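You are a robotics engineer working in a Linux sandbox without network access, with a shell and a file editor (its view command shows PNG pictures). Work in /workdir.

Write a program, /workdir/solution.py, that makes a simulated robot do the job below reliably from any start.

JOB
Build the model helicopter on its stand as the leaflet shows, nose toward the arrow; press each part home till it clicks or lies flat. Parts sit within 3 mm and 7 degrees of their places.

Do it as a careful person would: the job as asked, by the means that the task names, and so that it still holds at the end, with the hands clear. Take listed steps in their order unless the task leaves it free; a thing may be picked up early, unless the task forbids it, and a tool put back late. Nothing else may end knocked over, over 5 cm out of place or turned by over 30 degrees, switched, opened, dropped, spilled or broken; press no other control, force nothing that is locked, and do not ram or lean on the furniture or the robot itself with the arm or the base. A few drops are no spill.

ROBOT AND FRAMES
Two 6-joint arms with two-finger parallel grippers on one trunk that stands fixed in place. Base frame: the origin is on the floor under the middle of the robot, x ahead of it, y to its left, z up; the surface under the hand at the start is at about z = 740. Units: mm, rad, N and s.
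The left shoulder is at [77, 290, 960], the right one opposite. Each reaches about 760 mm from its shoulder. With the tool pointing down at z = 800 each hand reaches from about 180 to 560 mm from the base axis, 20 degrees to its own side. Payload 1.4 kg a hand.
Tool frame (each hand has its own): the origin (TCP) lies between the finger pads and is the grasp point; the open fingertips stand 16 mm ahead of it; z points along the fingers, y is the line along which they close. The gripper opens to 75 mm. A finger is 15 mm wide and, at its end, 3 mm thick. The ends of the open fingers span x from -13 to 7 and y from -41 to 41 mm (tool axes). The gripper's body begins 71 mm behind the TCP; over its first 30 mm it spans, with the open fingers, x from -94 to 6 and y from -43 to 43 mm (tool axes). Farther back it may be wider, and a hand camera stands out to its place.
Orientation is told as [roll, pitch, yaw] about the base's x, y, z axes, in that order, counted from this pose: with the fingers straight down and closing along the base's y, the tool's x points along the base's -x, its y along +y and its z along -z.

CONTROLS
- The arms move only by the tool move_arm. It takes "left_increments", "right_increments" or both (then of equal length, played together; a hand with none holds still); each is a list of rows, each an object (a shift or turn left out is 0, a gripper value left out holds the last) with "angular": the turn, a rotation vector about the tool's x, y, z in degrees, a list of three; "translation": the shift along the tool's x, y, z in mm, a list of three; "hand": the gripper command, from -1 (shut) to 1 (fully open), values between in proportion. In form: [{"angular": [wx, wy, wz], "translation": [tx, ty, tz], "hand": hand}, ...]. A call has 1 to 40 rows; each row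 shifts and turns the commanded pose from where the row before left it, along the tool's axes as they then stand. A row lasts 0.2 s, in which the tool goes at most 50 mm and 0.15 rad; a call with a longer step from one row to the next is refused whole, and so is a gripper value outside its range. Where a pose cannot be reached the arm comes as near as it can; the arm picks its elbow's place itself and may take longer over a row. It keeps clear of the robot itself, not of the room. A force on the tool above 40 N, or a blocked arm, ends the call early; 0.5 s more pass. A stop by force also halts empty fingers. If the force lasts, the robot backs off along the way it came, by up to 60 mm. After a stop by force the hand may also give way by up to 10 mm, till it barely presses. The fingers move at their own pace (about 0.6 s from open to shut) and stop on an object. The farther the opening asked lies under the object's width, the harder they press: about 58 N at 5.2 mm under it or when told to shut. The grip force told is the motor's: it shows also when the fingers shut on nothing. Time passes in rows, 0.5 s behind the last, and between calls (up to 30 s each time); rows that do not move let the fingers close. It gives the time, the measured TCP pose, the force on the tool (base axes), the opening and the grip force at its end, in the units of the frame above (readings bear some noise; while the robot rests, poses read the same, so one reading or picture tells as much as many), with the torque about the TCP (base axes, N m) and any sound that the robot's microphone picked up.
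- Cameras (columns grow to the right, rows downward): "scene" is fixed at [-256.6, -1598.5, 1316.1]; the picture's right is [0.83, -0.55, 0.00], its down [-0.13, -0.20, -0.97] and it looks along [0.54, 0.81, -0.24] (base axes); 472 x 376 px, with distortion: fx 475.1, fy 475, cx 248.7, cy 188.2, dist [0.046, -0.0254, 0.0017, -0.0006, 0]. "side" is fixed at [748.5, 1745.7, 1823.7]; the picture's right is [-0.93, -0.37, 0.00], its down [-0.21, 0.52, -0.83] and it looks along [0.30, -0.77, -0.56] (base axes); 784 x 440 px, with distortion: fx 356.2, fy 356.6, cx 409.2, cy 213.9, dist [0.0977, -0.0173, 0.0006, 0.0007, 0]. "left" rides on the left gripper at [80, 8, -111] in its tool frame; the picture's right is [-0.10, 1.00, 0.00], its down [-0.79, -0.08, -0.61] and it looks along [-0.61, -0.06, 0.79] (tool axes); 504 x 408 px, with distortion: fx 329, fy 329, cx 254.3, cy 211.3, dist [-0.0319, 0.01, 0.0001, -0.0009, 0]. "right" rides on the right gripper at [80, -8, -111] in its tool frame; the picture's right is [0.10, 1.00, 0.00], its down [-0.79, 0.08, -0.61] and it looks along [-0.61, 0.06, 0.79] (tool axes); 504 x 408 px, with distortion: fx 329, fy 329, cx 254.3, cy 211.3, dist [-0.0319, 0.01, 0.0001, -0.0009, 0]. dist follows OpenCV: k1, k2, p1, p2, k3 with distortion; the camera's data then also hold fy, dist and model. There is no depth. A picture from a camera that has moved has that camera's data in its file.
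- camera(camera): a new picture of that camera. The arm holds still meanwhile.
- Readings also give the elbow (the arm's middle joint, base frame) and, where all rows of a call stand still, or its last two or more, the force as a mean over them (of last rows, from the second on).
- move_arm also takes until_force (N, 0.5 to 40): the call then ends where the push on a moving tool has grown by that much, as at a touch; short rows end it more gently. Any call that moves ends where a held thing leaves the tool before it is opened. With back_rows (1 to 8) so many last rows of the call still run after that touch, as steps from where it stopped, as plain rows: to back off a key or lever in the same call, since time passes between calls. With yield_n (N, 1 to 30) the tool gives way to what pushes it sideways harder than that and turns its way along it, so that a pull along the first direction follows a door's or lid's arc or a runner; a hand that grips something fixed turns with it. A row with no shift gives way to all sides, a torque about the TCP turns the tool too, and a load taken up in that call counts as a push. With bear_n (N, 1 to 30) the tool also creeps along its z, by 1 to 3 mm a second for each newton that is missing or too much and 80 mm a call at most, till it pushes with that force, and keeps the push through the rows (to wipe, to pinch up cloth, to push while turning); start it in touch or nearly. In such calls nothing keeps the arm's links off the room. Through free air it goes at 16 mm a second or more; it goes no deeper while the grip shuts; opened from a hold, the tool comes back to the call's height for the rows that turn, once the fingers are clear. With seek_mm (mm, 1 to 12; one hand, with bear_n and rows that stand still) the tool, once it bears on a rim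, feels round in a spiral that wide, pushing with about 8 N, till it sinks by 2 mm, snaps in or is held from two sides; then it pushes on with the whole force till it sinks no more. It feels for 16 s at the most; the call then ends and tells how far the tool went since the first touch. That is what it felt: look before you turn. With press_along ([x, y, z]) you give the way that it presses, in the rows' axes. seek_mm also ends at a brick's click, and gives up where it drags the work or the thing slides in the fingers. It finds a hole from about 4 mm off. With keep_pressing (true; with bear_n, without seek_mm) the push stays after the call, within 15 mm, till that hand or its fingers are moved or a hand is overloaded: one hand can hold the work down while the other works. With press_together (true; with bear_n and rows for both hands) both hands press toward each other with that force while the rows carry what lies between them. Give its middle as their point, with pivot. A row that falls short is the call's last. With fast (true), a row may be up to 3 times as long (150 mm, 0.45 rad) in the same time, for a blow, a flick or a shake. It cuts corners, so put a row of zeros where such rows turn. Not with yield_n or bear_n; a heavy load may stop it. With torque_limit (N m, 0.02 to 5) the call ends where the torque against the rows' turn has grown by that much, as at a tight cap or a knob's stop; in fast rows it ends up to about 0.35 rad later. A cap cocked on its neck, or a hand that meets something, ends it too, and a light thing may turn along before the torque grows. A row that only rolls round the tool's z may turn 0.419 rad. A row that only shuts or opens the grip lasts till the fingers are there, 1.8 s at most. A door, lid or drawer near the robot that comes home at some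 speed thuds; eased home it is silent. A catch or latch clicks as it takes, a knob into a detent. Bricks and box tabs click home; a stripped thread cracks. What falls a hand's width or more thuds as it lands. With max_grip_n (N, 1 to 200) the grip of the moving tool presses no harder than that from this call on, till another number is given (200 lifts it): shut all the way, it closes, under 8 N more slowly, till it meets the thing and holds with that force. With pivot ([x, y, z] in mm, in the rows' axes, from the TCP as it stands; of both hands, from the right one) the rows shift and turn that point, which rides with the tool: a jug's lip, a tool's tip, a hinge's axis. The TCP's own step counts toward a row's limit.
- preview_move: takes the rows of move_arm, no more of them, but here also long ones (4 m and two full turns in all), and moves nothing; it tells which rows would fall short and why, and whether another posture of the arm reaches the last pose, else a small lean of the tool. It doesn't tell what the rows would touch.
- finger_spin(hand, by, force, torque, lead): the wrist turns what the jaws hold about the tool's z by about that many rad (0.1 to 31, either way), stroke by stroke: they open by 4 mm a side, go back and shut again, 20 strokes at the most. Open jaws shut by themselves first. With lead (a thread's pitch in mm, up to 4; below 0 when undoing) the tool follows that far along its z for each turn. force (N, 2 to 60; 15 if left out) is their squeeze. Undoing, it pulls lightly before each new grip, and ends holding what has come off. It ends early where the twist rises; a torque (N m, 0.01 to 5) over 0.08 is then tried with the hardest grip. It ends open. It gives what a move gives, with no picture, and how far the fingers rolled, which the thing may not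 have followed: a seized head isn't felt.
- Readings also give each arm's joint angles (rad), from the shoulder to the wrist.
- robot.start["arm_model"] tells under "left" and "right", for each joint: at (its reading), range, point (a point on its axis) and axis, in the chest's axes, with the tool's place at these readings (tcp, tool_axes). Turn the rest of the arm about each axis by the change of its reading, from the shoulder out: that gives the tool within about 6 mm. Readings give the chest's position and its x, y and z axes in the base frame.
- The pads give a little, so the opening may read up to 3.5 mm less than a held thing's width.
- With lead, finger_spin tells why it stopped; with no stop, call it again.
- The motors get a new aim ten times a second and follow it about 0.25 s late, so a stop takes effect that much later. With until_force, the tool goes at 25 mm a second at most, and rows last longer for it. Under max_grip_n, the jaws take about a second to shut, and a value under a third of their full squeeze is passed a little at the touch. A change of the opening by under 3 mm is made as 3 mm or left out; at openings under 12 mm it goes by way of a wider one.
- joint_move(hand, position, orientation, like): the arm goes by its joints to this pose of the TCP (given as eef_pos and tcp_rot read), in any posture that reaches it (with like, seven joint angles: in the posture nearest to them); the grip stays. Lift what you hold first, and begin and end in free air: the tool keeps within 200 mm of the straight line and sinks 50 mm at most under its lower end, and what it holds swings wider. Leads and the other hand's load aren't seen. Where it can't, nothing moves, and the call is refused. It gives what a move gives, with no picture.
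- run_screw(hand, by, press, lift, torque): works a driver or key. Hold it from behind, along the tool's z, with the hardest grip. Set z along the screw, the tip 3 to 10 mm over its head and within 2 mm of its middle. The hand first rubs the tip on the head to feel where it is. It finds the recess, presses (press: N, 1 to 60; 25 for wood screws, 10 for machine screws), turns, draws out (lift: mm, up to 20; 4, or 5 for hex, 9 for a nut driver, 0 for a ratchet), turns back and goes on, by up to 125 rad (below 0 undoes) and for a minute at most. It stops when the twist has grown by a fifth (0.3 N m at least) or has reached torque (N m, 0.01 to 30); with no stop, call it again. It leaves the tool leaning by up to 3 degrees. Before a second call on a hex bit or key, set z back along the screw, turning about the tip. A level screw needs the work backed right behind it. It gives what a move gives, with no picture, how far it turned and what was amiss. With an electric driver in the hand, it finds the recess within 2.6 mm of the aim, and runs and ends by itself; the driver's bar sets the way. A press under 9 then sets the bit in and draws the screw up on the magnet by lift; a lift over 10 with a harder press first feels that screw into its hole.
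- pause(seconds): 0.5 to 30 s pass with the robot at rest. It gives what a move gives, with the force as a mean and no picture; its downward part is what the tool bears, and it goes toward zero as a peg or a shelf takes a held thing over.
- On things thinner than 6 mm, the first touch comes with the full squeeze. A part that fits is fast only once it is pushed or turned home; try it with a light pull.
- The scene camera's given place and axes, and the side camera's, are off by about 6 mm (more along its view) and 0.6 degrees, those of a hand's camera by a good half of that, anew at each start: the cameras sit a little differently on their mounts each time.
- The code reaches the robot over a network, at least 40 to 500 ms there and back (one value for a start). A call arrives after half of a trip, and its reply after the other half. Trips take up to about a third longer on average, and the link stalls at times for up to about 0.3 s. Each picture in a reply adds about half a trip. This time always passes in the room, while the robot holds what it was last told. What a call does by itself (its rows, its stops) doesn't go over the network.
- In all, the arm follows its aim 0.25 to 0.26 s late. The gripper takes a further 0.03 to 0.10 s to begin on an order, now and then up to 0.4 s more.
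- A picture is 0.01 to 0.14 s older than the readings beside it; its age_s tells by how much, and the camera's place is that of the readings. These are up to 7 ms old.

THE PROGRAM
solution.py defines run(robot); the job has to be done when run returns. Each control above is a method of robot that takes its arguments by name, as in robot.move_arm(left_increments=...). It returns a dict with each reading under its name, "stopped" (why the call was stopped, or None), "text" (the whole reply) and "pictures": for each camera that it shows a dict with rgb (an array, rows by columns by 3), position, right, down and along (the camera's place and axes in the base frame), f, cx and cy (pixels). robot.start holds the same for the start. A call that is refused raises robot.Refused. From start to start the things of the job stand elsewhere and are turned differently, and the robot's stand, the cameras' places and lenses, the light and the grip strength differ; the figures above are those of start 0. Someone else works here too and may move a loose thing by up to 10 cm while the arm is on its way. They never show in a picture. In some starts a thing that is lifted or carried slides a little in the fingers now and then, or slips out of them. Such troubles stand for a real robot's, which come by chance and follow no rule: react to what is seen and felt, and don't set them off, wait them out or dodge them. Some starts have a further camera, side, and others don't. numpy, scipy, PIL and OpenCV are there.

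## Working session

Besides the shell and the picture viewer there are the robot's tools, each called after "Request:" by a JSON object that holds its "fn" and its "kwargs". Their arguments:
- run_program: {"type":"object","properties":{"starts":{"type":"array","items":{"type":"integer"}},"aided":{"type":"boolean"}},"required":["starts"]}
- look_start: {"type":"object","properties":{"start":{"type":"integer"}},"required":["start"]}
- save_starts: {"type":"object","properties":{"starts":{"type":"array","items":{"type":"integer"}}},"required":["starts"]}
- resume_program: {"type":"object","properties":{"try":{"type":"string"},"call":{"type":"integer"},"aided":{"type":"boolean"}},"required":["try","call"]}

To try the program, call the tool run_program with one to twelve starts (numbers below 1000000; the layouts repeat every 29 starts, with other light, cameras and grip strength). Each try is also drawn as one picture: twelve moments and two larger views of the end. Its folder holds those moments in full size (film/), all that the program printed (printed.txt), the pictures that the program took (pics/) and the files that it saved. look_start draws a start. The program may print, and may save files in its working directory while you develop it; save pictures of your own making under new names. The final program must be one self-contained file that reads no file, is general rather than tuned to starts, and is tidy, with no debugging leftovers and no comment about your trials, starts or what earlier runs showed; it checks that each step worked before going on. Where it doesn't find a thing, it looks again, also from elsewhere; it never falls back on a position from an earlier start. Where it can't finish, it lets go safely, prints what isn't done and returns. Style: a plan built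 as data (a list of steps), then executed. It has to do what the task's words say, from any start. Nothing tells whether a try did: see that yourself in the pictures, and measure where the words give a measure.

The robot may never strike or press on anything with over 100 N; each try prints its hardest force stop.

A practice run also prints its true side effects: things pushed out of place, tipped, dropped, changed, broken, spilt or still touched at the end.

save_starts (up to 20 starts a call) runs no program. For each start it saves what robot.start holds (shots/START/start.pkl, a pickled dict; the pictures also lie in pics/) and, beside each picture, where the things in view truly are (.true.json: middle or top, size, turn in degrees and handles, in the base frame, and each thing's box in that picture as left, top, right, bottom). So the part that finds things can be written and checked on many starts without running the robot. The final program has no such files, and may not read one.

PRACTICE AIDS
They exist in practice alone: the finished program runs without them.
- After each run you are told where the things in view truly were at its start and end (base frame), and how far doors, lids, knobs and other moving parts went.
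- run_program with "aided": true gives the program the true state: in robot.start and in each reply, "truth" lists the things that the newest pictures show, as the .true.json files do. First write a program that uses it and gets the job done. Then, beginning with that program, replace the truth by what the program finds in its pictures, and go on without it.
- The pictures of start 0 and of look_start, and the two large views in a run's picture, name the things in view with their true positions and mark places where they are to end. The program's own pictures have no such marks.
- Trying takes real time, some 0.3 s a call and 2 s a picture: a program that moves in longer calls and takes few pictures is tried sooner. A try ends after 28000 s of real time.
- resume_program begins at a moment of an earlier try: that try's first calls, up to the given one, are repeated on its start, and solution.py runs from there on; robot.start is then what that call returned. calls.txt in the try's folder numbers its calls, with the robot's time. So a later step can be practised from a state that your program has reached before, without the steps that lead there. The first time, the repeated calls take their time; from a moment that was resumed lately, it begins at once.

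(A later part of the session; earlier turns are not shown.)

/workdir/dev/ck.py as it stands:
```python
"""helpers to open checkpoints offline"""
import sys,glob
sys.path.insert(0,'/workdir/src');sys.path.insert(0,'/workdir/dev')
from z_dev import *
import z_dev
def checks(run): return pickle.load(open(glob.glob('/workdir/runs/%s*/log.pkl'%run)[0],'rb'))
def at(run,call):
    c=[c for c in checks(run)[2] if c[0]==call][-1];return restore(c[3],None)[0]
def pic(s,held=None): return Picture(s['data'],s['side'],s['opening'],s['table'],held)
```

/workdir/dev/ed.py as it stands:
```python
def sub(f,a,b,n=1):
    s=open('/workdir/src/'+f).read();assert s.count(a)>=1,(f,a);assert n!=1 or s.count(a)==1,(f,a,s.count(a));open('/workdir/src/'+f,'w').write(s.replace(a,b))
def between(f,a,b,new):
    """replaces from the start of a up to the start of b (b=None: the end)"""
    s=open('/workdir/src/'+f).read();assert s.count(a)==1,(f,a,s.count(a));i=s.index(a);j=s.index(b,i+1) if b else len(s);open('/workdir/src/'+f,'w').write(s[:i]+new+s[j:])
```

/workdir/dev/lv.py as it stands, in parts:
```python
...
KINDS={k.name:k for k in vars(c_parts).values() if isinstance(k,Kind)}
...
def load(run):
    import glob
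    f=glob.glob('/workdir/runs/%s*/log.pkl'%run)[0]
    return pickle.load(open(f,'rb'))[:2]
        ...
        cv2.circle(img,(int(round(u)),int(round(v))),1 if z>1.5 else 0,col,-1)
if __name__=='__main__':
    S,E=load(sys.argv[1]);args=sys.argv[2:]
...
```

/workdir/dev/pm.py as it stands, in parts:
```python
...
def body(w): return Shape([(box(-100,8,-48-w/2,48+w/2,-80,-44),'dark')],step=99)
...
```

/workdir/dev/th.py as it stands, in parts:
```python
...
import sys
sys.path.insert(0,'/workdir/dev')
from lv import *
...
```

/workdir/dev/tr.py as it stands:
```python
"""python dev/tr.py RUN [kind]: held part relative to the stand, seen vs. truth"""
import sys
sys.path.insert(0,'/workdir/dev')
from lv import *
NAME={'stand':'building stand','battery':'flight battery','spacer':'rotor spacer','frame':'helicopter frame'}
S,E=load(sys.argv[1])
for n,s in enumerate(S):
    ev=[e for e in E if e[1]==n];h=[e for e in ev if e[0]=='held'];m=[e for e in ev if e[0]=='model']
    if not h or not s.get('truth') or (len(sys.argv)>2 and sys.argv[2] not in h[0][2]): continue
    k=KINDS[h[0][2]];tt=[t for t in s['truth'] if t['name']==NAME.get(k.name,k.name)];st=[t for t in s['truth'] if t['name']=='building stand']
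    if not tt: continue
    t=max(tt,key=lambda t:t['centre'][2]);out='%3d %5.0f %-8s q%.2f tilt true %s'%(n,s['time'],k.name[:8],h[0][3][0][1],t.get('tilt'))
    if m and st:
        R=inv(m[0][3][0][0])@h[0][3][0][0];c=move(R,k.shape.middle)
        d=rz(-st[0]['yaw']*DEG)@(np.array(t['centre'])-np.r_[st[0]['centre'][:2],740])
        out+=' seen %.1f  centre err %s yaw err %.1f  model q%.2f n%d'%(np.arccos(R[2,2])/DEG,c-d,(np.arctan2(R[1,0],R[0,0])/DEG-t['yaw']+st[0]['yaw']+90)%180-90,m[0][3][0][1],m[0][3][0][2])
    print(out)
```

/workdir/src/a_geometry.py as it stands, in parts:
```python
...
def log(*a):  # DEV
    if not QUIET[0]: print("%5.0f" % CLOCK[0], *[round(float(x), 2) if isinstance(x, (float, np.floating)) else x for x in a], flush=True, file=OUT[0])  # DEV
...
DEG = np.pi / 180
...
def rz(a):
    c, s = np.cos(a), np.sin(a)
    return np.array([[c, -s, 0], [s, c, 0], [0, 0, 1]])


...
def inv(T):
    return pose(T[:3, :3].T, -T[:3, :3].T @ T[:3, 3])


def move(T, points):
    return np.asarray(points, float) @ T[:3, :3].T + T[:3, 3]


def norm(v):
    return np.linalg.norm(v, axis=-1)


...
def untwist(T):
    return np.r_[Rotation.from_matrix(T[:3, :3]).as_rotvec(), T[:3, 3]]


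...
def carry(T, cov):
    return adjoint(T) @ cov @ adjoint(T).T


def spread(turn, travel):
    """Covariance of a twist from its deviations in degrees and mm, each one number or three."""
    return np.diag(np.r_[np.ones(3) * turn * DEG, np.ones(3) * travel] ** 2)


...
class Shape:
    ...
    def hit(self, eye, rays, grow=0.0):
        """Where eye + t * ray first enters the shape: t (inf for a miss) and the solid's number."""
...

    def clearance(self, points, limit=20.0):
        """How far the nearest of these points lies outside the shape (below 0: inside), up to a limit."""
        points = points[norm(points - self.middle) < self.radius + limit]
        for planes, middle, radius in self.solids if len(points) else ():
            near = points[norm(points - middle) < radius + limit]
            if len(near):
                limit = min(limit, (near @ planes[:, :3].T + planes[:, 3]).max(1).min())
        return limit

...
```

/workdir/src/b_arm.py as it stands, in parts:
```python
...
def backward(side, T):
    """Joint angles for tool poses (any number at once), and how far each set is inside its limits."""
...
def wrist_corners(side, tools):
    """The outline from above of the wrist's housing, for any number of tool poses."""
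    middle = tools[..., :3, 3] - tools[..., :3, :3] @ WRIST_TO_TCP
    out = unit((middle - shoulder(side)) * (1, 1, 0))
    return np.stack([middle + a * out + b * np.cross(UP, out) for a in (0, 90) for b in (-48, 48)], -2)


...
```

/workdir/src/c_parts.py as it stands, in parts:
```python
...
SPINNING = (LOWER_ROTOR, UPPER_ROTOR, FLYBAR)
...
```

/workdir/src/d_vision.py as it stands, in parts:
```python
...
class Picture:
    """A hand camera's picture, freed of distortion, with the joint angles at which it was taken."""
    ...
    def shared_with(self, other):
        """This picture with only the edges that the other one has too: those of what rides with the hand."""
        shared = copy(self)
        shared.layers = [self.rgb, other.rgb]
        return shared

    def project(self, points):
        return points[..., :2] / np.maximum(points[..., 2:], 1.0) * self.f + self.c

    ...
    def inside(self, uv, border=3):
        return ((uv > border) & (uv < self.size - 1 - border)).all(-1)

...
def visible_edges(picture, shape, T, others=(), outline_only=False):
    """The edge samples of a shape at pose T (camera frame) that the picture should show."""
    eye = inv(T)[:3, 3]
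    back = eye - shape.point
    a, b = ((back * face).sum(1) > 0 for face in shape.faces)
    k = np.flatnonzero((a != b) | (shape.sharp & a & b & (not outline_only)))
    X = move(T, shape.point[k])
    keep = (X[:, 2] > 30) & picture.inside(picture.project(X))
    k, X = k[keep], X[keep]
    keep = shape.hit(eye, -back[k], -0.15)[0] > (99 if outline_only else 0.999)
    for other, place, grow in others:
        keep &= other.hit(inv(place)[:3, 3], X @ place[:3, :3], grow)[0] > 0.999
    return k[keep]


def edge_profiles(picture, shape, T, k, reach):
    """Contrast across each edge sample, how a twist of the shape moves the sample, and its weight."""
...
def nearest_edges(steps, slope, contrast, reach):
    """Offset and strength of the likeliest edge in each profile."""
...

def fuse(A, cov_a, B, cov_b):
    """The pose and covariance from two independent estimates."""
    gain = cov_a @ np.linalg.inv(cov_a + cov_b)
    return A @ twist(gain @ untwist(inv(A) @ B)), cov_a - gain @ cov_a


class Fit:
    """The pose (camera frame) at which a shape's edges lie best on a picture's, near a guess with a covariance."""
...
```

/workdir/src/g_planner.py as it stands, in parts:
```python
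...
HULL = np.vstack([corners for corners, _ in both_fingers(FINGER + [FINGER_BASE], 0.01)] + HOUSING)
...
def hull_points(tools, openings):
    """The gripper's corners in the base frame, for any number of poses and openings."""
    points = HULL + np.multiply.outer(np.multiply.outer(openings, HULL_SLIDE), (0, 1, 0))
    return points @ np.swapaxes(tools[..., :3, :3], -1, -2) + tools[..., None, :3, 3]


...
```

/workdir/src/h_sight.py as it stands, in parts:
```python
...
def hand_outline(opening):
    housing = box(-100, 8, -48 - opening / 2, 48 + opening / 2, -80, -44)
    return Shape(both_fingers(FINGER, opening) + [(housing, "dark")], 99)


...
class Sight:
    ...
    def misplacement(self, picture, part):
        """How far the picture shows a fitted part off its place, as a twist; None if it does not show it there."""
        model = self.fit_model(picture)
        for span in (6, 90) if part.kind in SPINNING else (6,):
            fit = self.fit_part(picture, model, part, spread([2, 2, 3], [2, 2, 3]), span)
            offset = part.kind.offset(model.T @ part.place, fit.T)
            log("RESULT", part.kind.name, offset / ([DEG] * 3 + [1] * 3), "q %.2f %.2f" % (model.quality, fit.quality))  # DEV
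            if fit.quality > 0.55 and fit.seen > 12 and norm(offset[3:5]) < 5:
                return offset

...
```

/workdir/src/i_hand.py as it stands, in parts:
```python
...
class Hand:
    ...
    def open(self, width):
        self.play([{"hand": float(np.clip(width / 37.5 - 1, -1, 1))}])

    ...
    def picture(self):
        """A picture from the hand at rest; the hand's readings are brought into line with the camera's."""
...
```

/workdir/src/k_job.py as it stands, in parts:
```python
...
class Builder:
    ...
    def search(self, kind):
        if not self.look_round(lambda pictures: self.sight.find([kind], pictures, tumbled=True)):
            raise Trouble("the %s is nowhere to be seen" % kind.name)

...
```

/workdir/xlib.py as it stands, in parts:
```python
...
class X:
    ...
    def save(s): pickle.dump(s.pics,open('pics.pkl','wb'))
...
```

Request:
{"fn": "run_program", "kwargs": {"starts": [0], "aided": true}}

```text
start 0: the program ran to its end; ended at 21 s after 150 calls; force stops 0; side effects: none; picture: runs/026_start0/film.png
truly, at the start (base frame, mm): building stand middle [475.0, -10.0, 749.0], turned -90.0 degrees; flight battery middle [559.0, 420.0, 749.0], turned -98.0 degrees; swashplate middle [281.0, -204.0, 746.0], turned 137.0 degrees; lower rotor middle [628.0, 119.0, 747.0], turned -93.0 degrees; rotor spacer middle [568.0, 37.0, 749.0], turned -140.0 degrees; upper rotor middle [649.0, -174.0, 747.0], turned -93.0 degrees; landing gear middle [357.0, 197.0, 757.0], turned 132.0 degrees; helicopter frame middle [526.0, 211.0, 758.0], turned -80.0 degrees; motor middle [346.0, -267.0, 749.0], turned 82.0 degrees; motor middle [475.0, -350.0, 749.0], turned 86.0 degrees; main shaft middle [566.0,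 -383.0, 756.0], turned 164.0 degrees; receiver middle [551.0, -151.0, 749.0], turned 91.0 degrees; tail boom middle [410.0, -190.0, 757.0], turned 169.0 degrees; canopy middle [473.0, 423.0, 761.0], turned 73.0 degrees; flybar middle [346.0, -20.0, 749.0], turned 119.0 degrees; shaft block middle [572.0, -280.0, 755.0], turned -90.0 degrees
truly, at the end (base frame, mm): building stand middle [475.0, -10.0, 749.0], turned -90.0 degrees; flight battery middle [559.0, 420.0, 749.0], turned -98.0 degrees; swashplate middle [281.0, -204.0, 746.0], turned 137.0 degrees; lower rotor middle [628.0, 119.0, 747.0], turned -93.0 degrees; rotor spacer middle [568.0, 37.0, 749.0], turned -140.0 degrees; upper rotor middle [649.0, -174.0, 747.0], turned -93.0 degrees; landing gear middle [357.0, 197.0, 757.0], turned 132.0 degrees; helicopter frame middle [526.0, 211.0, 758.0], turned -80.0 degrees; motor middle [346.0, -267.0, 749.0], turned 82.0 degrees; motor middle [475.0, -350.0, 749.0], turned 86.0 degrees; main shaft middle [566.0, -383.0, 756.0], turned 164.0 degrees; receiver middle [551.0, -151.0, 749.0], turned 91.0 degrees; tail boom middle [410.0, -190.0, 757.0], turned 169.0 degrees; canopy middle [473.0, 423.0, 761.0], turned 73.0 degrees; flybar middle [346.0, -20.0, 749.0], turned 119.0 degrees; shaft block middle [572.0, -280.0, 755.0], turned -90.0 degrees
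148
["right hand would fall short: row 27, 28, 29, 30, 31, 32, 33, 34, 35, 36, 37, 38, 39 (row 27: the arm would meet the robot's body; short by 4.0 mm and 0.0 rad; no clear posture reaches the last pose from here)", "right hand would fall short: row 30, 31, 32, 33, 34, 35, 36, 37, 38, 39 (row 30: the arm would meet the robot's body; short by 9.0 mm and 0.0 rad; no clear posture reaches the last pose from here)", "right hand would fall short: row 29, 30, 31, 32, 33, 34, 35, 36, 37, 38, 39 (row 29: the arm would meet the robot's body; short by 5.0 mm and 0.0 rad; no clear posture reaches the last pose from here)", "right hand would fall short: row 23, 24, 25, 26, 27, 28, 29, 30, 31, 32, 33, 34, 35, 36, 37, 38, 39 (row 23: the arm would meet the robot's body; short by 7.0 mm and 0.0 rad; no clear posture reaches the last pose from here)", "right hand would fall short: row 15, 16, 17, 18, 19, 20, 21, 22, 23, 24, 25, 26, 27, 28, 29, 30, 31, 32, 33, 34, 35, 36, 37 (row 15: the arm would meet the robot's body; short by 9.0 mm and 0.0 rad; no clear posture reaches the last pose from here)", "right hand would fall short: row 29, 30, 31, 32, 33, 34, 35, 36, 37, 38, 39 (row 29: the arm would meet the robot's body; short by 8.0 mm and 0.0 rad; no clear posture reaches the last pose from here)"]
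```

```bash
cd /workdir; cat > /tmp/r.py <<'EOF'
import sys,re
sys.path.insert(0,'dev')
from ck import *
out=pickle.load(open('runs/026_start0/prev.pkl','rb'));B=[];why={}
for Ts,t in out:
    m=re.search(r'\(row (\d+): ([^;]*); short by ([\d.]+)',t)
    why[m and m[2]]=why.get(m and m[2],0)+1
    if m and 'body' in m[2] and int(m[1])>1:
        T=Ts[int(m[1])-1].copy();T[0,3]+=min(8,float(m[3]));B.append(T)
print(why);pickle.dump(B,open('dev/body.pkl','wb'))
rows=[]
for T in B:
    P=hull_points(T,75.);k=P[:,0].argmin();rows.append([*T[:3,3],*P[k],*HULL[k],wrist_corners('right',T)[:,0].min()])
rows=np.array(rows);print(rows[rows[:,5].argsort()][::3].astype(int))
EOF
python /tmp/r.py
```

```text
{"the arm would meet the robot's body": 138, None: 10}
[[ 244 -347  771  170 -284  787  -62   23  -46  224]
 [ 312  153  765  156  155  813  111   30 -116  227]
 [ 297  141  757  155  174  830  111  -30 -116  222]
 [ 299   89  798  154   28  844  111  -30 -116  249]
 [ 227   32  817  154 -108  857  111   30 -116  187]
 [ 225 -262  787  168 -225  858  -62   23  -46  252]
 [ 224 -391  788  165 -424  860  -62  -23  -46  242]
 [ 244  -45  770  132 -114  868  111   30 -116  248]
 [ 252 -359  829   94 -377  870  111  -30 -116  185]
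 [ 228 -285  815  153 -314  872  -62  -23  -46  224]
 [ 247 -193  829  164 -111  876  -94   45  -71  194]
 [ 211 -110  760  111 -162  879  111   30 -116  211]
 [ 228 -286  801  110 -361  886  111   30 -116  216]
 [ 196   56  796   61   61  889  111   30 -116  162]
 [ 196 -281  771   86 -265  891  111   30 -116  237]
 [ 240   46  821  146   89  894  -94   45  -71  170]
 [ 215 -236  839  154 -271  901    6   23  -72  212]
 [ 185   70  852   54  -12  904  111  -30 -116  156]
 [ 204 -167  869  131 -116  912  -62   23  -46  161]
 [ 180  188  834   49  139  919  111   30 -116  152]
 [ 193 -147  846   51 -125  925  111  -30 -116  149]
 [ 192 -119  784  129  -80  929  111  -30 -116  254]
 [ 188 -120  806   99  -64  932  111  -30 -116  226]
 [ 323  105  773  129    9  939   -3  -40 -270  195]
 [ 216 -250  796  152 -289  941  111   30 -116  231]
 [ 204 -328  873  142 -331  944    6   23  -72  199]
 [ 210 -264  812  154 -335  948  111   30 -116  234]
 [ 260  118  770   68   47  951   -3   40 -270  120]
 [ 188 -221  822  107 -193  961  111  -30 -116  253]
 [ 200 -288  875   87 -367  964  111   30 -116  157]
 [ 292  134  794  101    6  965  -85   40 -270  150]
 [ 273 -224  785   89 -143  970   -3   40 -270  161]
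 [ 194 -287  867   83 -331  979  111   30 -116  213]
 [ 316 -407  796  144 -500  987   -3  -40 -270  217]
 [ 180 -184  860   81 -182  990  111   30 -116  218]
 [ 251   21  784   80   38  996   -3   40 -270  130]
 [ 258  -94  776   98  -85  998   -3   40 -270  153]
 [ 240 -167  825  144 -132 1001  -94   45 -175  175]
 [ 244 -191  798   83 -187 1018   -3   40 -270  145]
 [ 212   19  859  104  -24 1027  -94   45 -175  127]
 [ 291    7  827  118  -33 1051  -85   40 -270  163]
 [ 252 -308  874   48 -328 1055   -3   40 -270  144]
 [ 244   -4  855   93 -125 1066  -85   40 -270  123]
 [ 228  -22  825  142   18 1081   -3   40 -270  168]
 [ 172 -246  897   15 -237 1120   -3   40 -270   55]
 [ 212  128  864   98  106 1125  -85   40 -270  121]]
```

```bash
cd /workdir; cat > /tmp/r.py <<'EOF'
import sys,re
sys.path.insert(0,'dev')
from ck import *
from scipy.optimize import least_squares
B=np.array(pickle.load(open('dev/body.pkl','rb')))
H=hull_points(B,75.);W=wrist_corners('right',B);P=np.hstack([H,W])
def parts(p,P):
    X0,Z0,xm,rm,rs,zs=p;x,y,z=np.moveaxis(P,-1,0)
    a=np.maximum(x-X0,z-Z0);b=np.hypot(x-xm,y)-rm;c=np.maximum(np.hypot(x-60,np.abs(y)-300)-rs,z-zs)
    return np.array([a.min(1),b.min(1),c.min(1)])
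best=None
rng=np.random.default_rng(0)
for i in range(40):
    r=least_squares(lambda p:parts(p,P).min(0),np.array([160,870,20,110,90,1000])+rng.normal(size=6)*(10,20,40,30,15,50),loss='soft_l1',f_scale=5)
    if best is None or r.cost<best.cost: best=r
print(best.x,best.cost);D=parts(best.x,P);d=D.min(0)
for k in range(3): print(k,np.sort(d[D.argmin(0)==k]).astype(int))
for i in np.argsort(-d)[:14]:
    k=P[i,:,0].argmin();print(int(d[i]),D[:,i].argmin(),B[i,:3,3].astype(int),P[i,k].astype(int),HULL[k] if k<len(HULL) else 'wrist',backward('right',B[i])[0])
EOF
OMP_NUM_THREADS=1 python /tmp/r.py
```

```text
[164.7 861.1 -34.4  74.5  45.2 978.2] 1938.4586467472204
0 [-23 -21 -18 -18 -15 -15 -14 -13 -11 -10  -9  -9  -9  -9  -9  -9  -8  -8  -8  -8  -7  -7  -6  -6  -6  -6  -4  -4  -4  -4  -3  -3  -3  -2  -2  -1  -1  -1  -1  -1  -1  -1  -1  -1  -1   0   0   0   0   0   0   0   0   0
   0   0   0   0   0   0   0   0   0   0   0   0   0   0   0   0   1   1   1   1   1   1   1   1   1   1   2   2   2   2   2   2   2   2   2   2   3   3   3   3   3   3   3   3   3   3   4   4   4   5   5   5   5   5
   6   6   6   7   7   7   7   8   8   9   9  10  12  15]
1 [0 0 0]
2 [-15 -14  -6  -2  -2  -1  -1   0   4   7   7  13  25]
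25 2 [ 180 -295  898] [ 117 -258  963] [-62.  23. -46.] [ 0.4 -0.3  2.4  1.3  1.5 -1.6]
15 0 [ 140 -407  892] [  43 -468 1008] [ 111.   30. -116.] [-0.6 -0.5  2.6  1.1  1.6 -1.4]
13 2 [ 251 -320  895] [ 105 -343  966] [ 111.  -30. -116.] [-0.4 -0.3  2.4  0.8  1.2 -0.1]
12 0 [290 162 758] [123 105 983] [ -85.   40. -270.] [ 1.2  0.9  1.6  0.2  1.7 -1. ]
10 0 [212  19 859] [ 104  -24 1027] [ -94.   45. -175.] [ 1.2  0.2  2.2  0.4  1.5 -1.3]
9 0 [ 240 -167  825] [ 144 -132 1001] [ -94.   45. -175.] [ 0.8 -0.   2.5  0.6  1.5 -1.4]
9 0 [291   7 827] [ 118  -33 1051] [ -85.   40. -270.] [ 1.1  0.3  2.2  0.2  1.7 -1.3]
8 0 [ 228 -285  815] [ 153 -314  872] [-62. -23. -46.] [-0.2 -0.   2.6  0.8  1.5  1.9]
8 0 [267 113 799] [ 123  169 1040] [ -85.   40. -270.] [ 1.3  0.9  1.3  0.8  1.9 -0.6]
7 2 [ 231 -272  857] [  90 -250  937] [ 111.  -30. -116.] [-0.2 -0.4  2.7  0.6  1.3  0.5]
7 0 [240  46 821] [146  89 894] [-94.  45. -71.] [ 1.2  0.7  1.6  0.9  1.6 -1.1]
7 0 [ 243 -173  785] [ 172 -128  836] [-62.  23. -46.] [ 0.7  0.3  2.4  0.5  1.5 -1.1]
7 0 [ 232 -254  796] [ 172 -199  850] [-62.  23. -46.] [ 0.5  0.4  2.3  0.8  1.6 -1.3]
7 2 [ 219 -276  876] [  72 -239  938] [ 111.  -30. -116.] [ 0.1 -0.7  2.7  0.7  1.7  0.6]
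```

```bash
cd /workdir; python dev/tr.py 025_start0 tail; python dev/lv.py 025_start0 list | awk '$2>=740 && $2<=780'; python dev/lv.py 025_start12 85 86 88 >/dev/null; cp v/a.png v/b.png; n=$(python dev/lv.py 025_start0 list | awk '$2>=755 && $2<=780 && /grip|held/ {print $1}' | head -3); python dev/lv.py 025_start0 $n bright; python - <<'EOF'
from PIL import Image
a,b=Image.open('v/a.png'),Image.open('v/b.png');o=Image.new('RGB',(max(a.width,b.width),a.height+b.height));o.paste(a,(0,0));o.paste(b,(0,a.height));o.save('v/a.png')
EOF
```

```text
 67   727 tail boo q0.70 tilt true 0
 72   768 tail boo q0.81 tilt true 0
 74   772 tail boo q0.79 tilt true 4 seen 0.5  centre err [ 3.9 -2.1  5.7] yaw err -0.9  model q0.67 n764
 76   818 tail boo q0.78 tilt true 4 seen 0.6  centre err [ 4.3 -2.1  6.4] yaw err 0.2  model q0.68 n759
 78   853 tail boo q0.78 tilt true 4 seen 0.7  centre err [ 3.3 -1.3  6.3] yaw err 0.1  model q0.67 n761
 80   883 tail boo q0.67 tilt true 4
 85   933 tail boo q0.73 tilt true 0 seen 0.3  centre err [ 0.7 -1.8 -0.5] yaw err -0.9  model q0.77 n918
69 749 r measure:tail boom:0.74
70 759 r grip:tail boom:0.71
71 767 r 
72 768 r held:tail boom:0.81
73 770 r 
74 772 r held:tail boom:0.79 model:model8:0.67 locate:frame:0.85
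```

View /workdir/v/a.png

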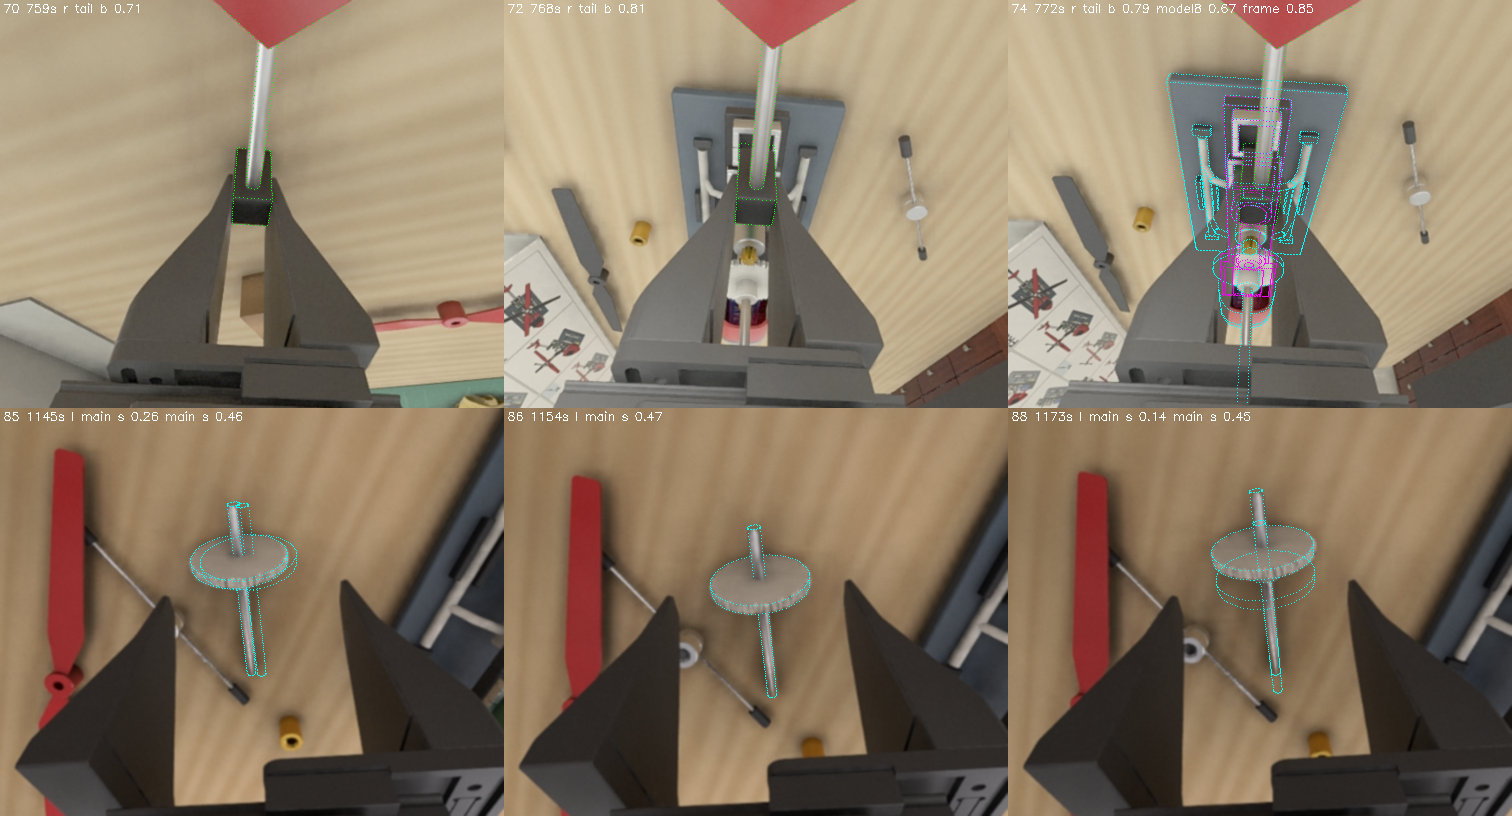

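```bash
cd /workdir; cat > dev/sl.py <<'EOF'
"""python dev/sl.py RUNPREFIX: errors at the seat of the estimate at the grip, of the one in use, and of others"""
import sys,glob
sys.path.insert(0,'/workdir/dev')
from lv import *
NAME={'stand':'building stand','battery':'flight battery','spacer':'rotor spacer','frame':'helicopter frame'}
def cases(prefixes):
  for d in sorted(sum([glob.glob('/workdir/runs/%s*'%p) for p in prefixes],[])):
    run=d.split('/')[-1];S,E=load(run+'' if run[-2:].isdigit() else run) if False else pickle.load(open(d+'/log.pkl','rb'))[:2];g=None
    for n,s in enumerate(S):
        ev={e[0]:e for e in E if e[1]==n}
        if 'grip' in ev: g=(n,ev['grip']);first=True
        if 'held' in ev and 'model' in ev and s.get('truth') and g and first:
            k=KINDS[ev['held'][2]];tt=[t for t in s['truth'] if t['name']==NAME.get(k.name,k.name)];st=[t for t in s['truth'] if t['name']=='building stand']
            if not tt or not st or ev['model'][3][0][1]<.45: continue
            first=False;t=max(tt,key=lambda t:t['centre'][2]);M=ev['model'][3][0][0]
            dd=rz(-st[0]['yaw']*DEG)@(np.array(t['centre'])-np.r_[st[0]['centre'][:2],740])
            def err(T,M=M,k=k,dd=dd,t=t):
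                R=inv(M)@T;return np.r_[move(R,k.shape.middle)-dd,np.arccos(min(1,R[2,2]))/DEG-t.get('tilt',0)]
            yield run,k,S,g[0],g[1][3][0],n,ev,err
if __name__=='__main__':
  for run,k,S,n0,g,n,ev,err in cases(sys.argv[1:]):
    a,b=err(g[0]),err(ev['held'][3][0][0])
    if norm(a-b)>1.8 or norm(b[:2])>2.2: print(run[1:].replace('start',''),n,k.name[:8].ljust(8),'grip',a,'used',b,'q %.2f %.2f'%(g[1],ev['held'][3][0][1]))
EOF
python dev/sl.py 023 025
```

```text
23_0 37 motor    grip [-0.6  0.1 -2.5 -0.4] used [-0.6  0.2 -1.3  1. ] q 0.67 0.78
23_0 106 tail boo grip [-0.4 -1.2 -0.6 -0.2] used [ 3.5 -0.7  6.3 -4.6] q 0.72 0.76
23_0 129 lower ro grip [-0.3  2.9  2.6  0.1] used [-1.1 -3.1  1.3  0.2] q 0.24 0.79
23_2 37 motor    grip [ 0.4 -0.3  0.4 -1.7] used [ 2.2  0.6 -1.2  4.1] q 0.49 0.85
23_2 106 lower ro grip [-0.4  2.   0.9  0.1] used [-0.1  2.6  1.   1. ] q 0.31 0.71
23_2 134 flybar   grip [-0.3  0.  -0.3  0. ] used [-0.8 -0.3  0.5  1.6] q 0.63 0.78
23_3 62 main sha grip [-2.6  2.5  0.5 -0.7] used [-2.7  2.5  0.5 -1. ] q 0.68 0.66
23_3 102 lower ro grip [ 1.5  5.6  0.5 -0.8] used [ 1.1  4.8  1.2 -0.7] q 0.61 0.75
23_3 114 upper ro grip [ 1.2 -2.6  0.2 -1.7] used [ 1.  -2.2  0.2 -1.8] q 0.21 0.25
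23_5 65 receiver grip [ 1.1  1.1 -0.1 -0.6] used [-0.5  1.   0.7  1.4] q 0.57 0.65
23_5 82 main sha grip [-1.3  1.3  4.3 -0.5] used [-1.5  1.1 -0.4 -0.7] q 0.50 0.77
23_6 42 motor    grip [-2.5  0.2  1.2 -0.5] used [-2.3  0.2  1.1 -0.4] q 0.51 0.61
23_6 68 main sha grip [ 2.  -1.3  0.6 -0.5] used [ 2.  -1.2  0.6 -0.2] q 0.51 0.56
23_6 135 spacer   grip [ 0.5 -0.7  0.2  0.1] used [ 2.2 -1.9  0.6  2.9] q 0.73 0.84
23_6 148 upper ro grip [ 3.7 -3.2  2.   0.2] used [ 3.1 -2.7  1.8  0.6] q 0.26 0.75
25_0 74 tail boo grip [ 0.3 -2.6 -0.9  0.3] used [ 3.9 -2.1  5.7 -3.5] q 0.71 0.79
25_12 61 motor    grip [ 0.2 -0.   0.8 -0.9] used [-1.8  1.1  1.2  5. ] q 0.61 0.84
25_12 71 receiver grip [ 1.8  1.3 -1.9 -0.7] used [ 2.1  1.2 -2.2  0.8] q 0.61 0.70
25_12 130 tail boo grip [ 0.9  4.3  3.8 -3.9] used [ 0.5  3.9  3.8 -3.7] q 0.71 0.47
25_12 174 flybar   grip [  -4.7   -2.1   -1.4 -178.6] used [  -4.7   -2.1   -1.6 -178.8] q 0.52 0.54
25_12 187 flybar   grip [  -0.4   -0.3   -0.  -179.7] used [  -0.9   -0.5   -0.2 -175. ] q 0.73 0.71
25_12 231 flybar   grip [  -0.8   -0.8   -0.1 -179.7] used [  -2.    -0.3   -3.6 -177.6] q 0.35 0.56
25_12 238 flybar   grip [  -2.5   -1.1   -1.6 -179.6] used [  -2.6   -1.    -1.7 -179.6] q 0.56 0.43
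25_14 65 main sha grip [-0.7  0.  -1.3 -0.6] used [ 0.1 -1.5  1.9  0.5] q 0.73 0.65
25_14 106 lower ro grip [-0.9 -0.7  1.1  0.1] used [-1.1 -1.   1.5  2.5] q 0.80 0.82
25_3 42 motor    grip [-0.5  0.3 -0.4 -0.5] used [1.4 0.6 0.8 5.1] q 0.74 0.90
25_3 85 main sha grip [-2.1  0.3 -3.2 -0.6] used [-0.1 -0.7  0.3  0.7] q 0.68 0.67
25_3 100 tail boo grip [1.5 2.1 2.  0.5] used [1.6 2.  2.5 0.6] q 0.78 0.72
25_7 54 motor    grip [ 0.3 -0.   1.7  0.2] used [-1.9  0.  -1.3 -5. ] q 0.67 0.86
25_7 97 tail boo grip [-0.2 -0.1 -0.2  0.3] used [1.7 0.1 3.8 2.5] q 0.58 0.59
```

```bash
cd /workdir; cat > /tmp/e3.py <<'EOF'
import sys; sys.path.insert(0,'dev')
from ed import *
sub('a_geometry.py','''    def clearance(self, points''','''    def exposed(self, eye, outline_only):
        """The edge samples that show from a viewpoint."""
        back = eye - self.point
        a, b = ((back * face).sum(1) > 0 for face in self.faces)
        k = np.flatnonzero((a != b) | (self.sharp & a & b & (not outline_only)))
        return k[self.hit(eye, -back[k], -0.15)[0] > (99 if outline_only else 0.999)]

    def clearance(self, points''')
between('d_vision.py','    eye = inv(T)[:3, 3]\n    back','    for other, place, grow in others','''    k = shape.exposed(inv(T)[:3, 3], outline_only)
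    X = move(T, shape.point[k])
    keep = (X[:, 2] > 30) & picture.inside(picture.project(X))
''')
sub('d_vision.py','''def fuse(A''','''class Tracing:
    """A shape's edges just where one picture shows them, so that another picture tells how far it has moved."""

    def __init__(self, picture, shape, T, others):
        k = visible_edges(picture, shape, T, others)
        self.point, self.tangent, self.length = shape.point[k], shape.tangent[k], shape.length[k]
        if len(k):
            steps, slope, contrast, J, _ = edge_profiles(picture, shape, T, k, 3)
            offset, strength = nearest_edges(steps, slope, contrast, 3)
            self.point += J[:, 3:] * (offset / norm(J[:, 3:]) ** 2)[:, None]
            self.length *= strength

    def exposed(self, eye, outline_only):
        return np.flatnonzero(self.length)


def fuse(A''')
EOF
python /tmp/e3.py; cat > /tmp/t.py <<'EOF'
import sys
sys.path.insert(0,'/workdir/dev')
from sl import *
for run,k,S,n0,g,n,ev,err in cases(sys.argv[1:]):
    P=[Picture(s['data'],s['side'],s['opening'],s['table']) for s in (S[n0],S[n-1],S[n])]
    mount=ev['before'][3][4];T=g[0];grip=inv(mount@T)
    scr=[(hand_outline(round(P[0].opening)),inv(mount),0.7)]
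    tr=Tracing(P[0],k.shape,T,scr);p=P[2].shared_with(P[1])
    creep=spread([0.3,0.5,0.3],[0.15,0.1,0.15]);slip=spread([1.5,5,2] if k.shape.radius>25 else [1,4,1],[2.5,0.3,2.5])
    spin=spread([0,0,k in SPINNING],0)
    f=Fit(p,tr,T,carry(grip,creep)+spin,scr);s=Fit(p,tr,T,carry(grip,slip)+spin*9,scr)
    d=untwist(inv(grip)@inv(mount@s.T))/([DEG]*3+[1]*3)
    flag=s.quality>f.quality+0.04 or f.quality<0.5 or norm(err(T)[:2])>2.2
    if flag: print(run[1:].replace('start',''),n,k.name[:8].ljust(8),'q %.2f %.2f n%d'%(f.quality,s.quality,f.seen),'grip',err(T),'firm',err(f.T),'slid',err(s.T),d)
EOF
OMP_NUM_THREADS=1 python /tmp/t.py 023 025 | sed 's/  */ /g'
```

```text
23_0 37 motor q 0.52 0.62 n67 grip [-0.6 0.1 -2.5 -0.4] firm [-0.7 0.2 -2.5 -0.4] slid [ 1.3 0.1 -0.8 7.4] [-1.2 -8.1 -0.6 -0.5 0.2 -0. ]
23_0 49 receiver q 0.79 0.88 n74 grip [-0.3 -0.9 0.3 0.6] firm [-0.2 -0.9 0.3 0.5] slid [-0. -0.9 0.6 1.2] [ 0. -1.7 -0.1 0.3 0. 0.3]
23_0 54 battery q 0.83 0.92 n61 grip [-0.5 0.7 -0.3 -0.7] firm [-0.7 0.7 -0.3 -0.9] slid [-1.4 0.9 1.1 2.1] [ 0.4 -3.3 -0.2 0.1 -0.1 1.4]
23_0 117 tail boo q 0.63 0.72 n73 grip [ 0.5 -2. 0.6 0. ] firm [ 0.5 -2. 0.3 0.2] slid [ 1.2 -2.1 -2. 1.4] [-0.1 -1.3 -0.1 1. -0.1 -1. ]
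23_0 129 lower ro q 0.30 0.53 n94 grip [-0.3 2.9 2.6 0.1] firm [-0.3 2.9 2.6 0.1] slid [-0.6 1.4 -0.8 0.4] [ 2.1 2. 1.8 -3.9 0.4 -1.3]
23_2 42 motor q 0.67 0.74 n79 grip [ 1.2 1.1 -0.4 0.3] firm [ 1.2 1.1 -0.4 0.4] slid [ 0.7 -0.7 -0.4 1.2] [-0.1 -1.4 0.3 -0.6 -0. 1.6]
23_2 52 battery q 0.64 0.79 n59 grip [ 0.6 -0.3 -1.1 0.4] firm [ 0.5 -0.3 -1.1 0.4] slid [-0.6 -0.3 0.6 0.9] [-0.1 -0.9 -0.2 -1. -0. 1.6]
23_3 37 motor q 0.79 0.84 n86 grip [ 0.4 -0.1 0.6 0.2] firm [ 0.4 -0.1 0.7 0.2] slid [-0.6 -0.2 0.6 1. ] [-0.1 -0.9 0.1 -0.3 0. 0.8]
23_3 62 main sha q 0.61 0.62 n192 grip [-2.6 2.5 0.5 -0.7] firm [-2.6 2.5 0.5 -0.7] slid [-2.9 2.6 0.5 -0.7] [-0.4 -0. -0.1 -0.2 0.1 0.3]
23_3 102 lower ro q 0.77 0.76 n178 grip [ 1.5 5.6 0.5 -0.8] firm [ 1.5 5.5 0.5 -0.7] slid [ 1.4 5.1 0.4 -0.5] [-0.1 -0.1 0.3 0.3 -0. -0.4]
23_3 114 upper ro q 0.59 0.57 n92 grip [ 1.2 -2.6 0.2 -1.7] firm [ 1.2 -2.6 0.2 -1.6] slid [ 1.1 -2.2 0.2 -1.4] [ 0.6 0.2 0.3 -0.3 0. 0.3]
23_5 65 receiver q 0.60 0.68 n63 grip [ 1.1 1.1 -0.1 -0.6] firm [ 1.2 1.2 -0. -0.6] slid [1. 1.2 0.2 0.4] [ 0.2 -1.5 -0.1 0.5 0. 0.2]
23_5 75 battery q 0.76 0.82 n57 grip [-0.4 -0.5 -0.1 0.1] firm [-0.2 -0.5 -0.1 0.3] slid [ 0.5 -0.4 1. 1.5] [ 0.1 -1.5 0.3 -0.6 0.1 1.1]
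23_5 97 tail boo q 0.32 0.40 n101 grip [-1.2 0.9 1.2 0.3] firm [-1.2 0.8 1.2 0.3] slid [-1.1 0.7 1.2 1.5] [-1.1 -0.1 0.6 0.1 0.2 -0. ]
23_6 42 motor q 0.76 0.75 n96 grip [-2.5 0.2 1.2 -0.5] firm [-2.5 0.2 1.2 -0.5] slid [-2.5 0.3 1.2 -0.2] [-0.1 0.4 -0. -0. 0. 0. ]
23_6 53 motor q 0.56 0.68 n84 grip [1.1 0.1 1.6 0.4] firm [1.1 0.1 1.6 0.5] slid [-0.4 0.9 3. 7.3] [-1.2 -6.8 -0.7 -0.5 0.2 -0.1]
23_6 68 main sha q 0.42 0.48 n160 grip [ 2. -1.3 0.6 -0.5] firm [ 2. -1.3 0.6 -0.6] slid [ 1.8 -1.6 0.6 -0.2] [ 1.4 0.1 -0.3 -0. -0.2 0.1]
23_6 110 swashpla q 0.81 0.86 n62 grip [-0.1 -0.9 0.6 -0.1] firm [-0. -0.9 0.7 -0. ] slid [ 0.1 -0.7 0.5 -0.1] [-0.3 -0.2 0.1 0.2 -0. -0.2]
23_6 148 upper ro q 0.56 0.46 n64 grip [ 3.7 -3.2 2. 0.2] firm [ 3.8 -3.2 2. 0.2] slid [ 3.7 -3.6 2.8 2. ] [-0. -1.4 -1.8 0.7 -0.2 0.7]
25_0 47 receiver q 0.77 0.84 n75 grip [-0.1 -1. 0. 0. ] firm [-0.1 -1. 0. 0.1] slid [-0. -1. 0.2 1.7] [-0.1 -1.7 0. 0.4 0. 0.2]
25_0 52 battery q 0.83 0.93 n61 grip [ 0.4 0.6 -0.8 0.4] firm [ 0.2 0.6 -0.9 0.6] slid [-0.6 0.7 0.7 3.6] [ 0.1 -3.6 -0.4 -0. -0. 1.5]
25_0 74 tail boo q 0.67 0.67 n139 grip [ 0.3 -2.6 -0.9 0.3] firm [ 0.3 -2.6 -0.8 0.2] slid [ 0.3 -1.8 0.4 -0.8] [ 0.6 -1.2 0.6 0.2 0.1 0.1]
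25_0 85 tail boo q 0.68 0.79 n74 grip [ 0.6 -1.9 -0.4 0.2] firm [ 0.5 -2. -0.6 0.4] slid [ 1.1 -2.1 -2.5 1.5] [-0.3 -1.2 -0.2 0.8 -0.1 -0.8]
25_12 61 motor q 0.59 0.74 n74 grip [ 0.2 -0. 0.8 -0.9] firm [ 0. 0.1 0.8 -0.4] slid [-1.3 0.7 2.3 6.2] [-1.3 -6.9 -0.8 -0.5 0.2 0. ]
25_12 71 receiver q 0.72 0.77 n52 grip [ 1.8 1.3 -1.9 -0.7] firm [ 1.8 1.3 -2. -0.6] slid [ 2.1 1.3 -2.3 0.2] [ 0. -1.2 -0.1 0.6 0. -0.4]
25_12 101 main sha q 0.55 0.60 n70 grip [ 0.5 -0.2 -1.6 -0.7] firm [ 0.7 -0.1 -1.5 -0.7] slid [ 0.2 -0.1 -0.2 -0.4] [-0.1 -0.8 -0.1 -0.9 0. 1.1]
25_12 130 tail boo q 0.46 0.53 n106 grip [ 0.9 4.3 3.8 -3.9] firm [ 0.8 4.3 3.7 -3.9] slid [ 0.2 3.5 4.5 -3.2] [-0.1 0.7 -0.8 -0.7 0. 0.3]
25_12 174 flybar q 0.65 0.65 n107 grip [ -4.7 -2.1 -1.4 -178.6] firm [ -4.7 -2.1 -1.4 -178.6] slid [ -4.8 -2.4 -1.2 -178.3] [-0.6 -0.4 0.2 -0.1 0. 0.2]
25_12 187 flybar q 0.74 0.79 n149 grip [ -0.4 -0.3 -0. -179.7] firm [ -0.4 -0.3 -0.1 -179.8] slid [ -0.3 -0.4 1.1 -176.9] [ 0.3 3.3 0.5 -1.3 -0.1 0.9]
25_12 231 flybar q 0.52 0.56 n117 grip [ -0.8 -0.8 -0.1 -179.7] firm [ -0.8 -0.9 -0.2 -179.6] slid [ -1.3 -1.2 0.1 -179.2] [-0.5 -0.4 -0.2 -0.4 0.1 0.4]
25_12 238 flybar q 0.55 0.56 n124 grip [ -2.5 -1.1 -1.6 -179.6] firm [ -2.5 -1.1 -1.6 -179.6] slid [ -2.5 -1.2 -1.5 -179.4] [-0.2 -0.1 -0.3 -0. 0.1 0. ]
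25_14 38 motor q 0.74 0.79 n95 grip [-0.7 -0.9 2.9 0.3] firm [-0.7 -0.9 2.9 0.3] slid [-0.9 -0.3 -0.2 1.6] [-0.1 1.6 -0. 1.3 0. -2.8]
25_14 43 motor q 0.69 0.80 n99 grip [ 0.5 -1.6 2.8 0.2] firm [ 0.3 -1.4 2.9 0.8] slid [ 0. -0.5 0.6 0.5] [ 0.4 0.5 0.2 0.8 -0. -2.3]
25_14 130 upper ro q 0.77 0.88 n154 grip [ 0.3 -1.3 -0.1 0.2] firm [ 0.3 -1.2 -0.1 0. ] slid [-1.2 -0.4 0.7 0.1] [-0.1 -0.3 0. -1.1 -0.1 1.7]
25_3 42 motor q 0.58 0.78 n99 grip [-0.5 0.3 -0.4 -0.5] firm [-0.5 0.3 -0.5 -0.7] slid [1.4 0.4 0.2 5.3] [ 0.9 -6. 0.6 -0.2 -0.1 -0.7]
25_3 65 motor q 0.66 0.74 n87 grip [1.3 0.4 1. 0.2] firm [1.3 0.4 1. 0.2] slid [ 0.7 0.3 -1. 2.2] [-0.6 2.1 -0.3 0.4 0.1 -1.8]
25_3 100 tail boo q 0.80 0.80 n155 grip [1.5 2.1 2. 0.5] firm [1.6 2.1 2. 0.6] slid [1.4 2.1 1.8 0.8] [ 0.3 0.1 0. 0.1 0. -0.2]
25_4 42 motor q 0.71 0.77 n96 grip [ 0.9 0.3 0. -0.8] firm [ 0.9 0.3 0. -0.8] slid [ 1. 0.4 -0.8 -0.6] [-0. -0.2 -0.1 0.6 -0. -0.6]
25_7 42 motor q 0.52 0.62 n102 grip [-0.5 -0.4 0.3 -0.5] firm [-0.5 -0.3 0.3 -0.4] slid [ 0. 0.8 -2.4 -0.8] [-0.4 0.3 -0.5 1.4 0. -2.6]
25_7 54 motor q 0.59 0.64 n98 grip [ 0.3 -0. 1.7 0.2] firm [ 0.2 -0. 1.7 -0.2] slid [-1.8 0.2 1.6 -4.1] [ 1.6 -7.8 0.7 0.6 -0.3 -1.2]
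25_7 77 battery q 0.86 0.90 n60 grip [ -0.1 -0.1 0.7 -179.8] firm [ -0.3 -0.1 0.7 -179.8] slid [ -1.1 0. 2.2 -176.9] [ 0.3 -3.3 -0.4 -0.1 -0.1 1.5]
25_7 122 upper ro q 0.73 0.80 n137 grip [ 1.3 -0.3 1.3 -1.7] firm [ 1.2 -0.2 1.2 -1.6] slid [ 1.7 -0.5 1.6 0. ] [ 0.6 2.3 1.7 -0.9 0.2 0.5]
25_8 42 motor q 0.63 0.70 n89 grip [-0.8 -0.1 2.7 -0.7] firm [-0.8 -0.1 2.7 -0.5] slid [-0.4 0.6 0.7 0.1] [-0.2 1.4 -0.2 0.6 -0. -1.9]
```

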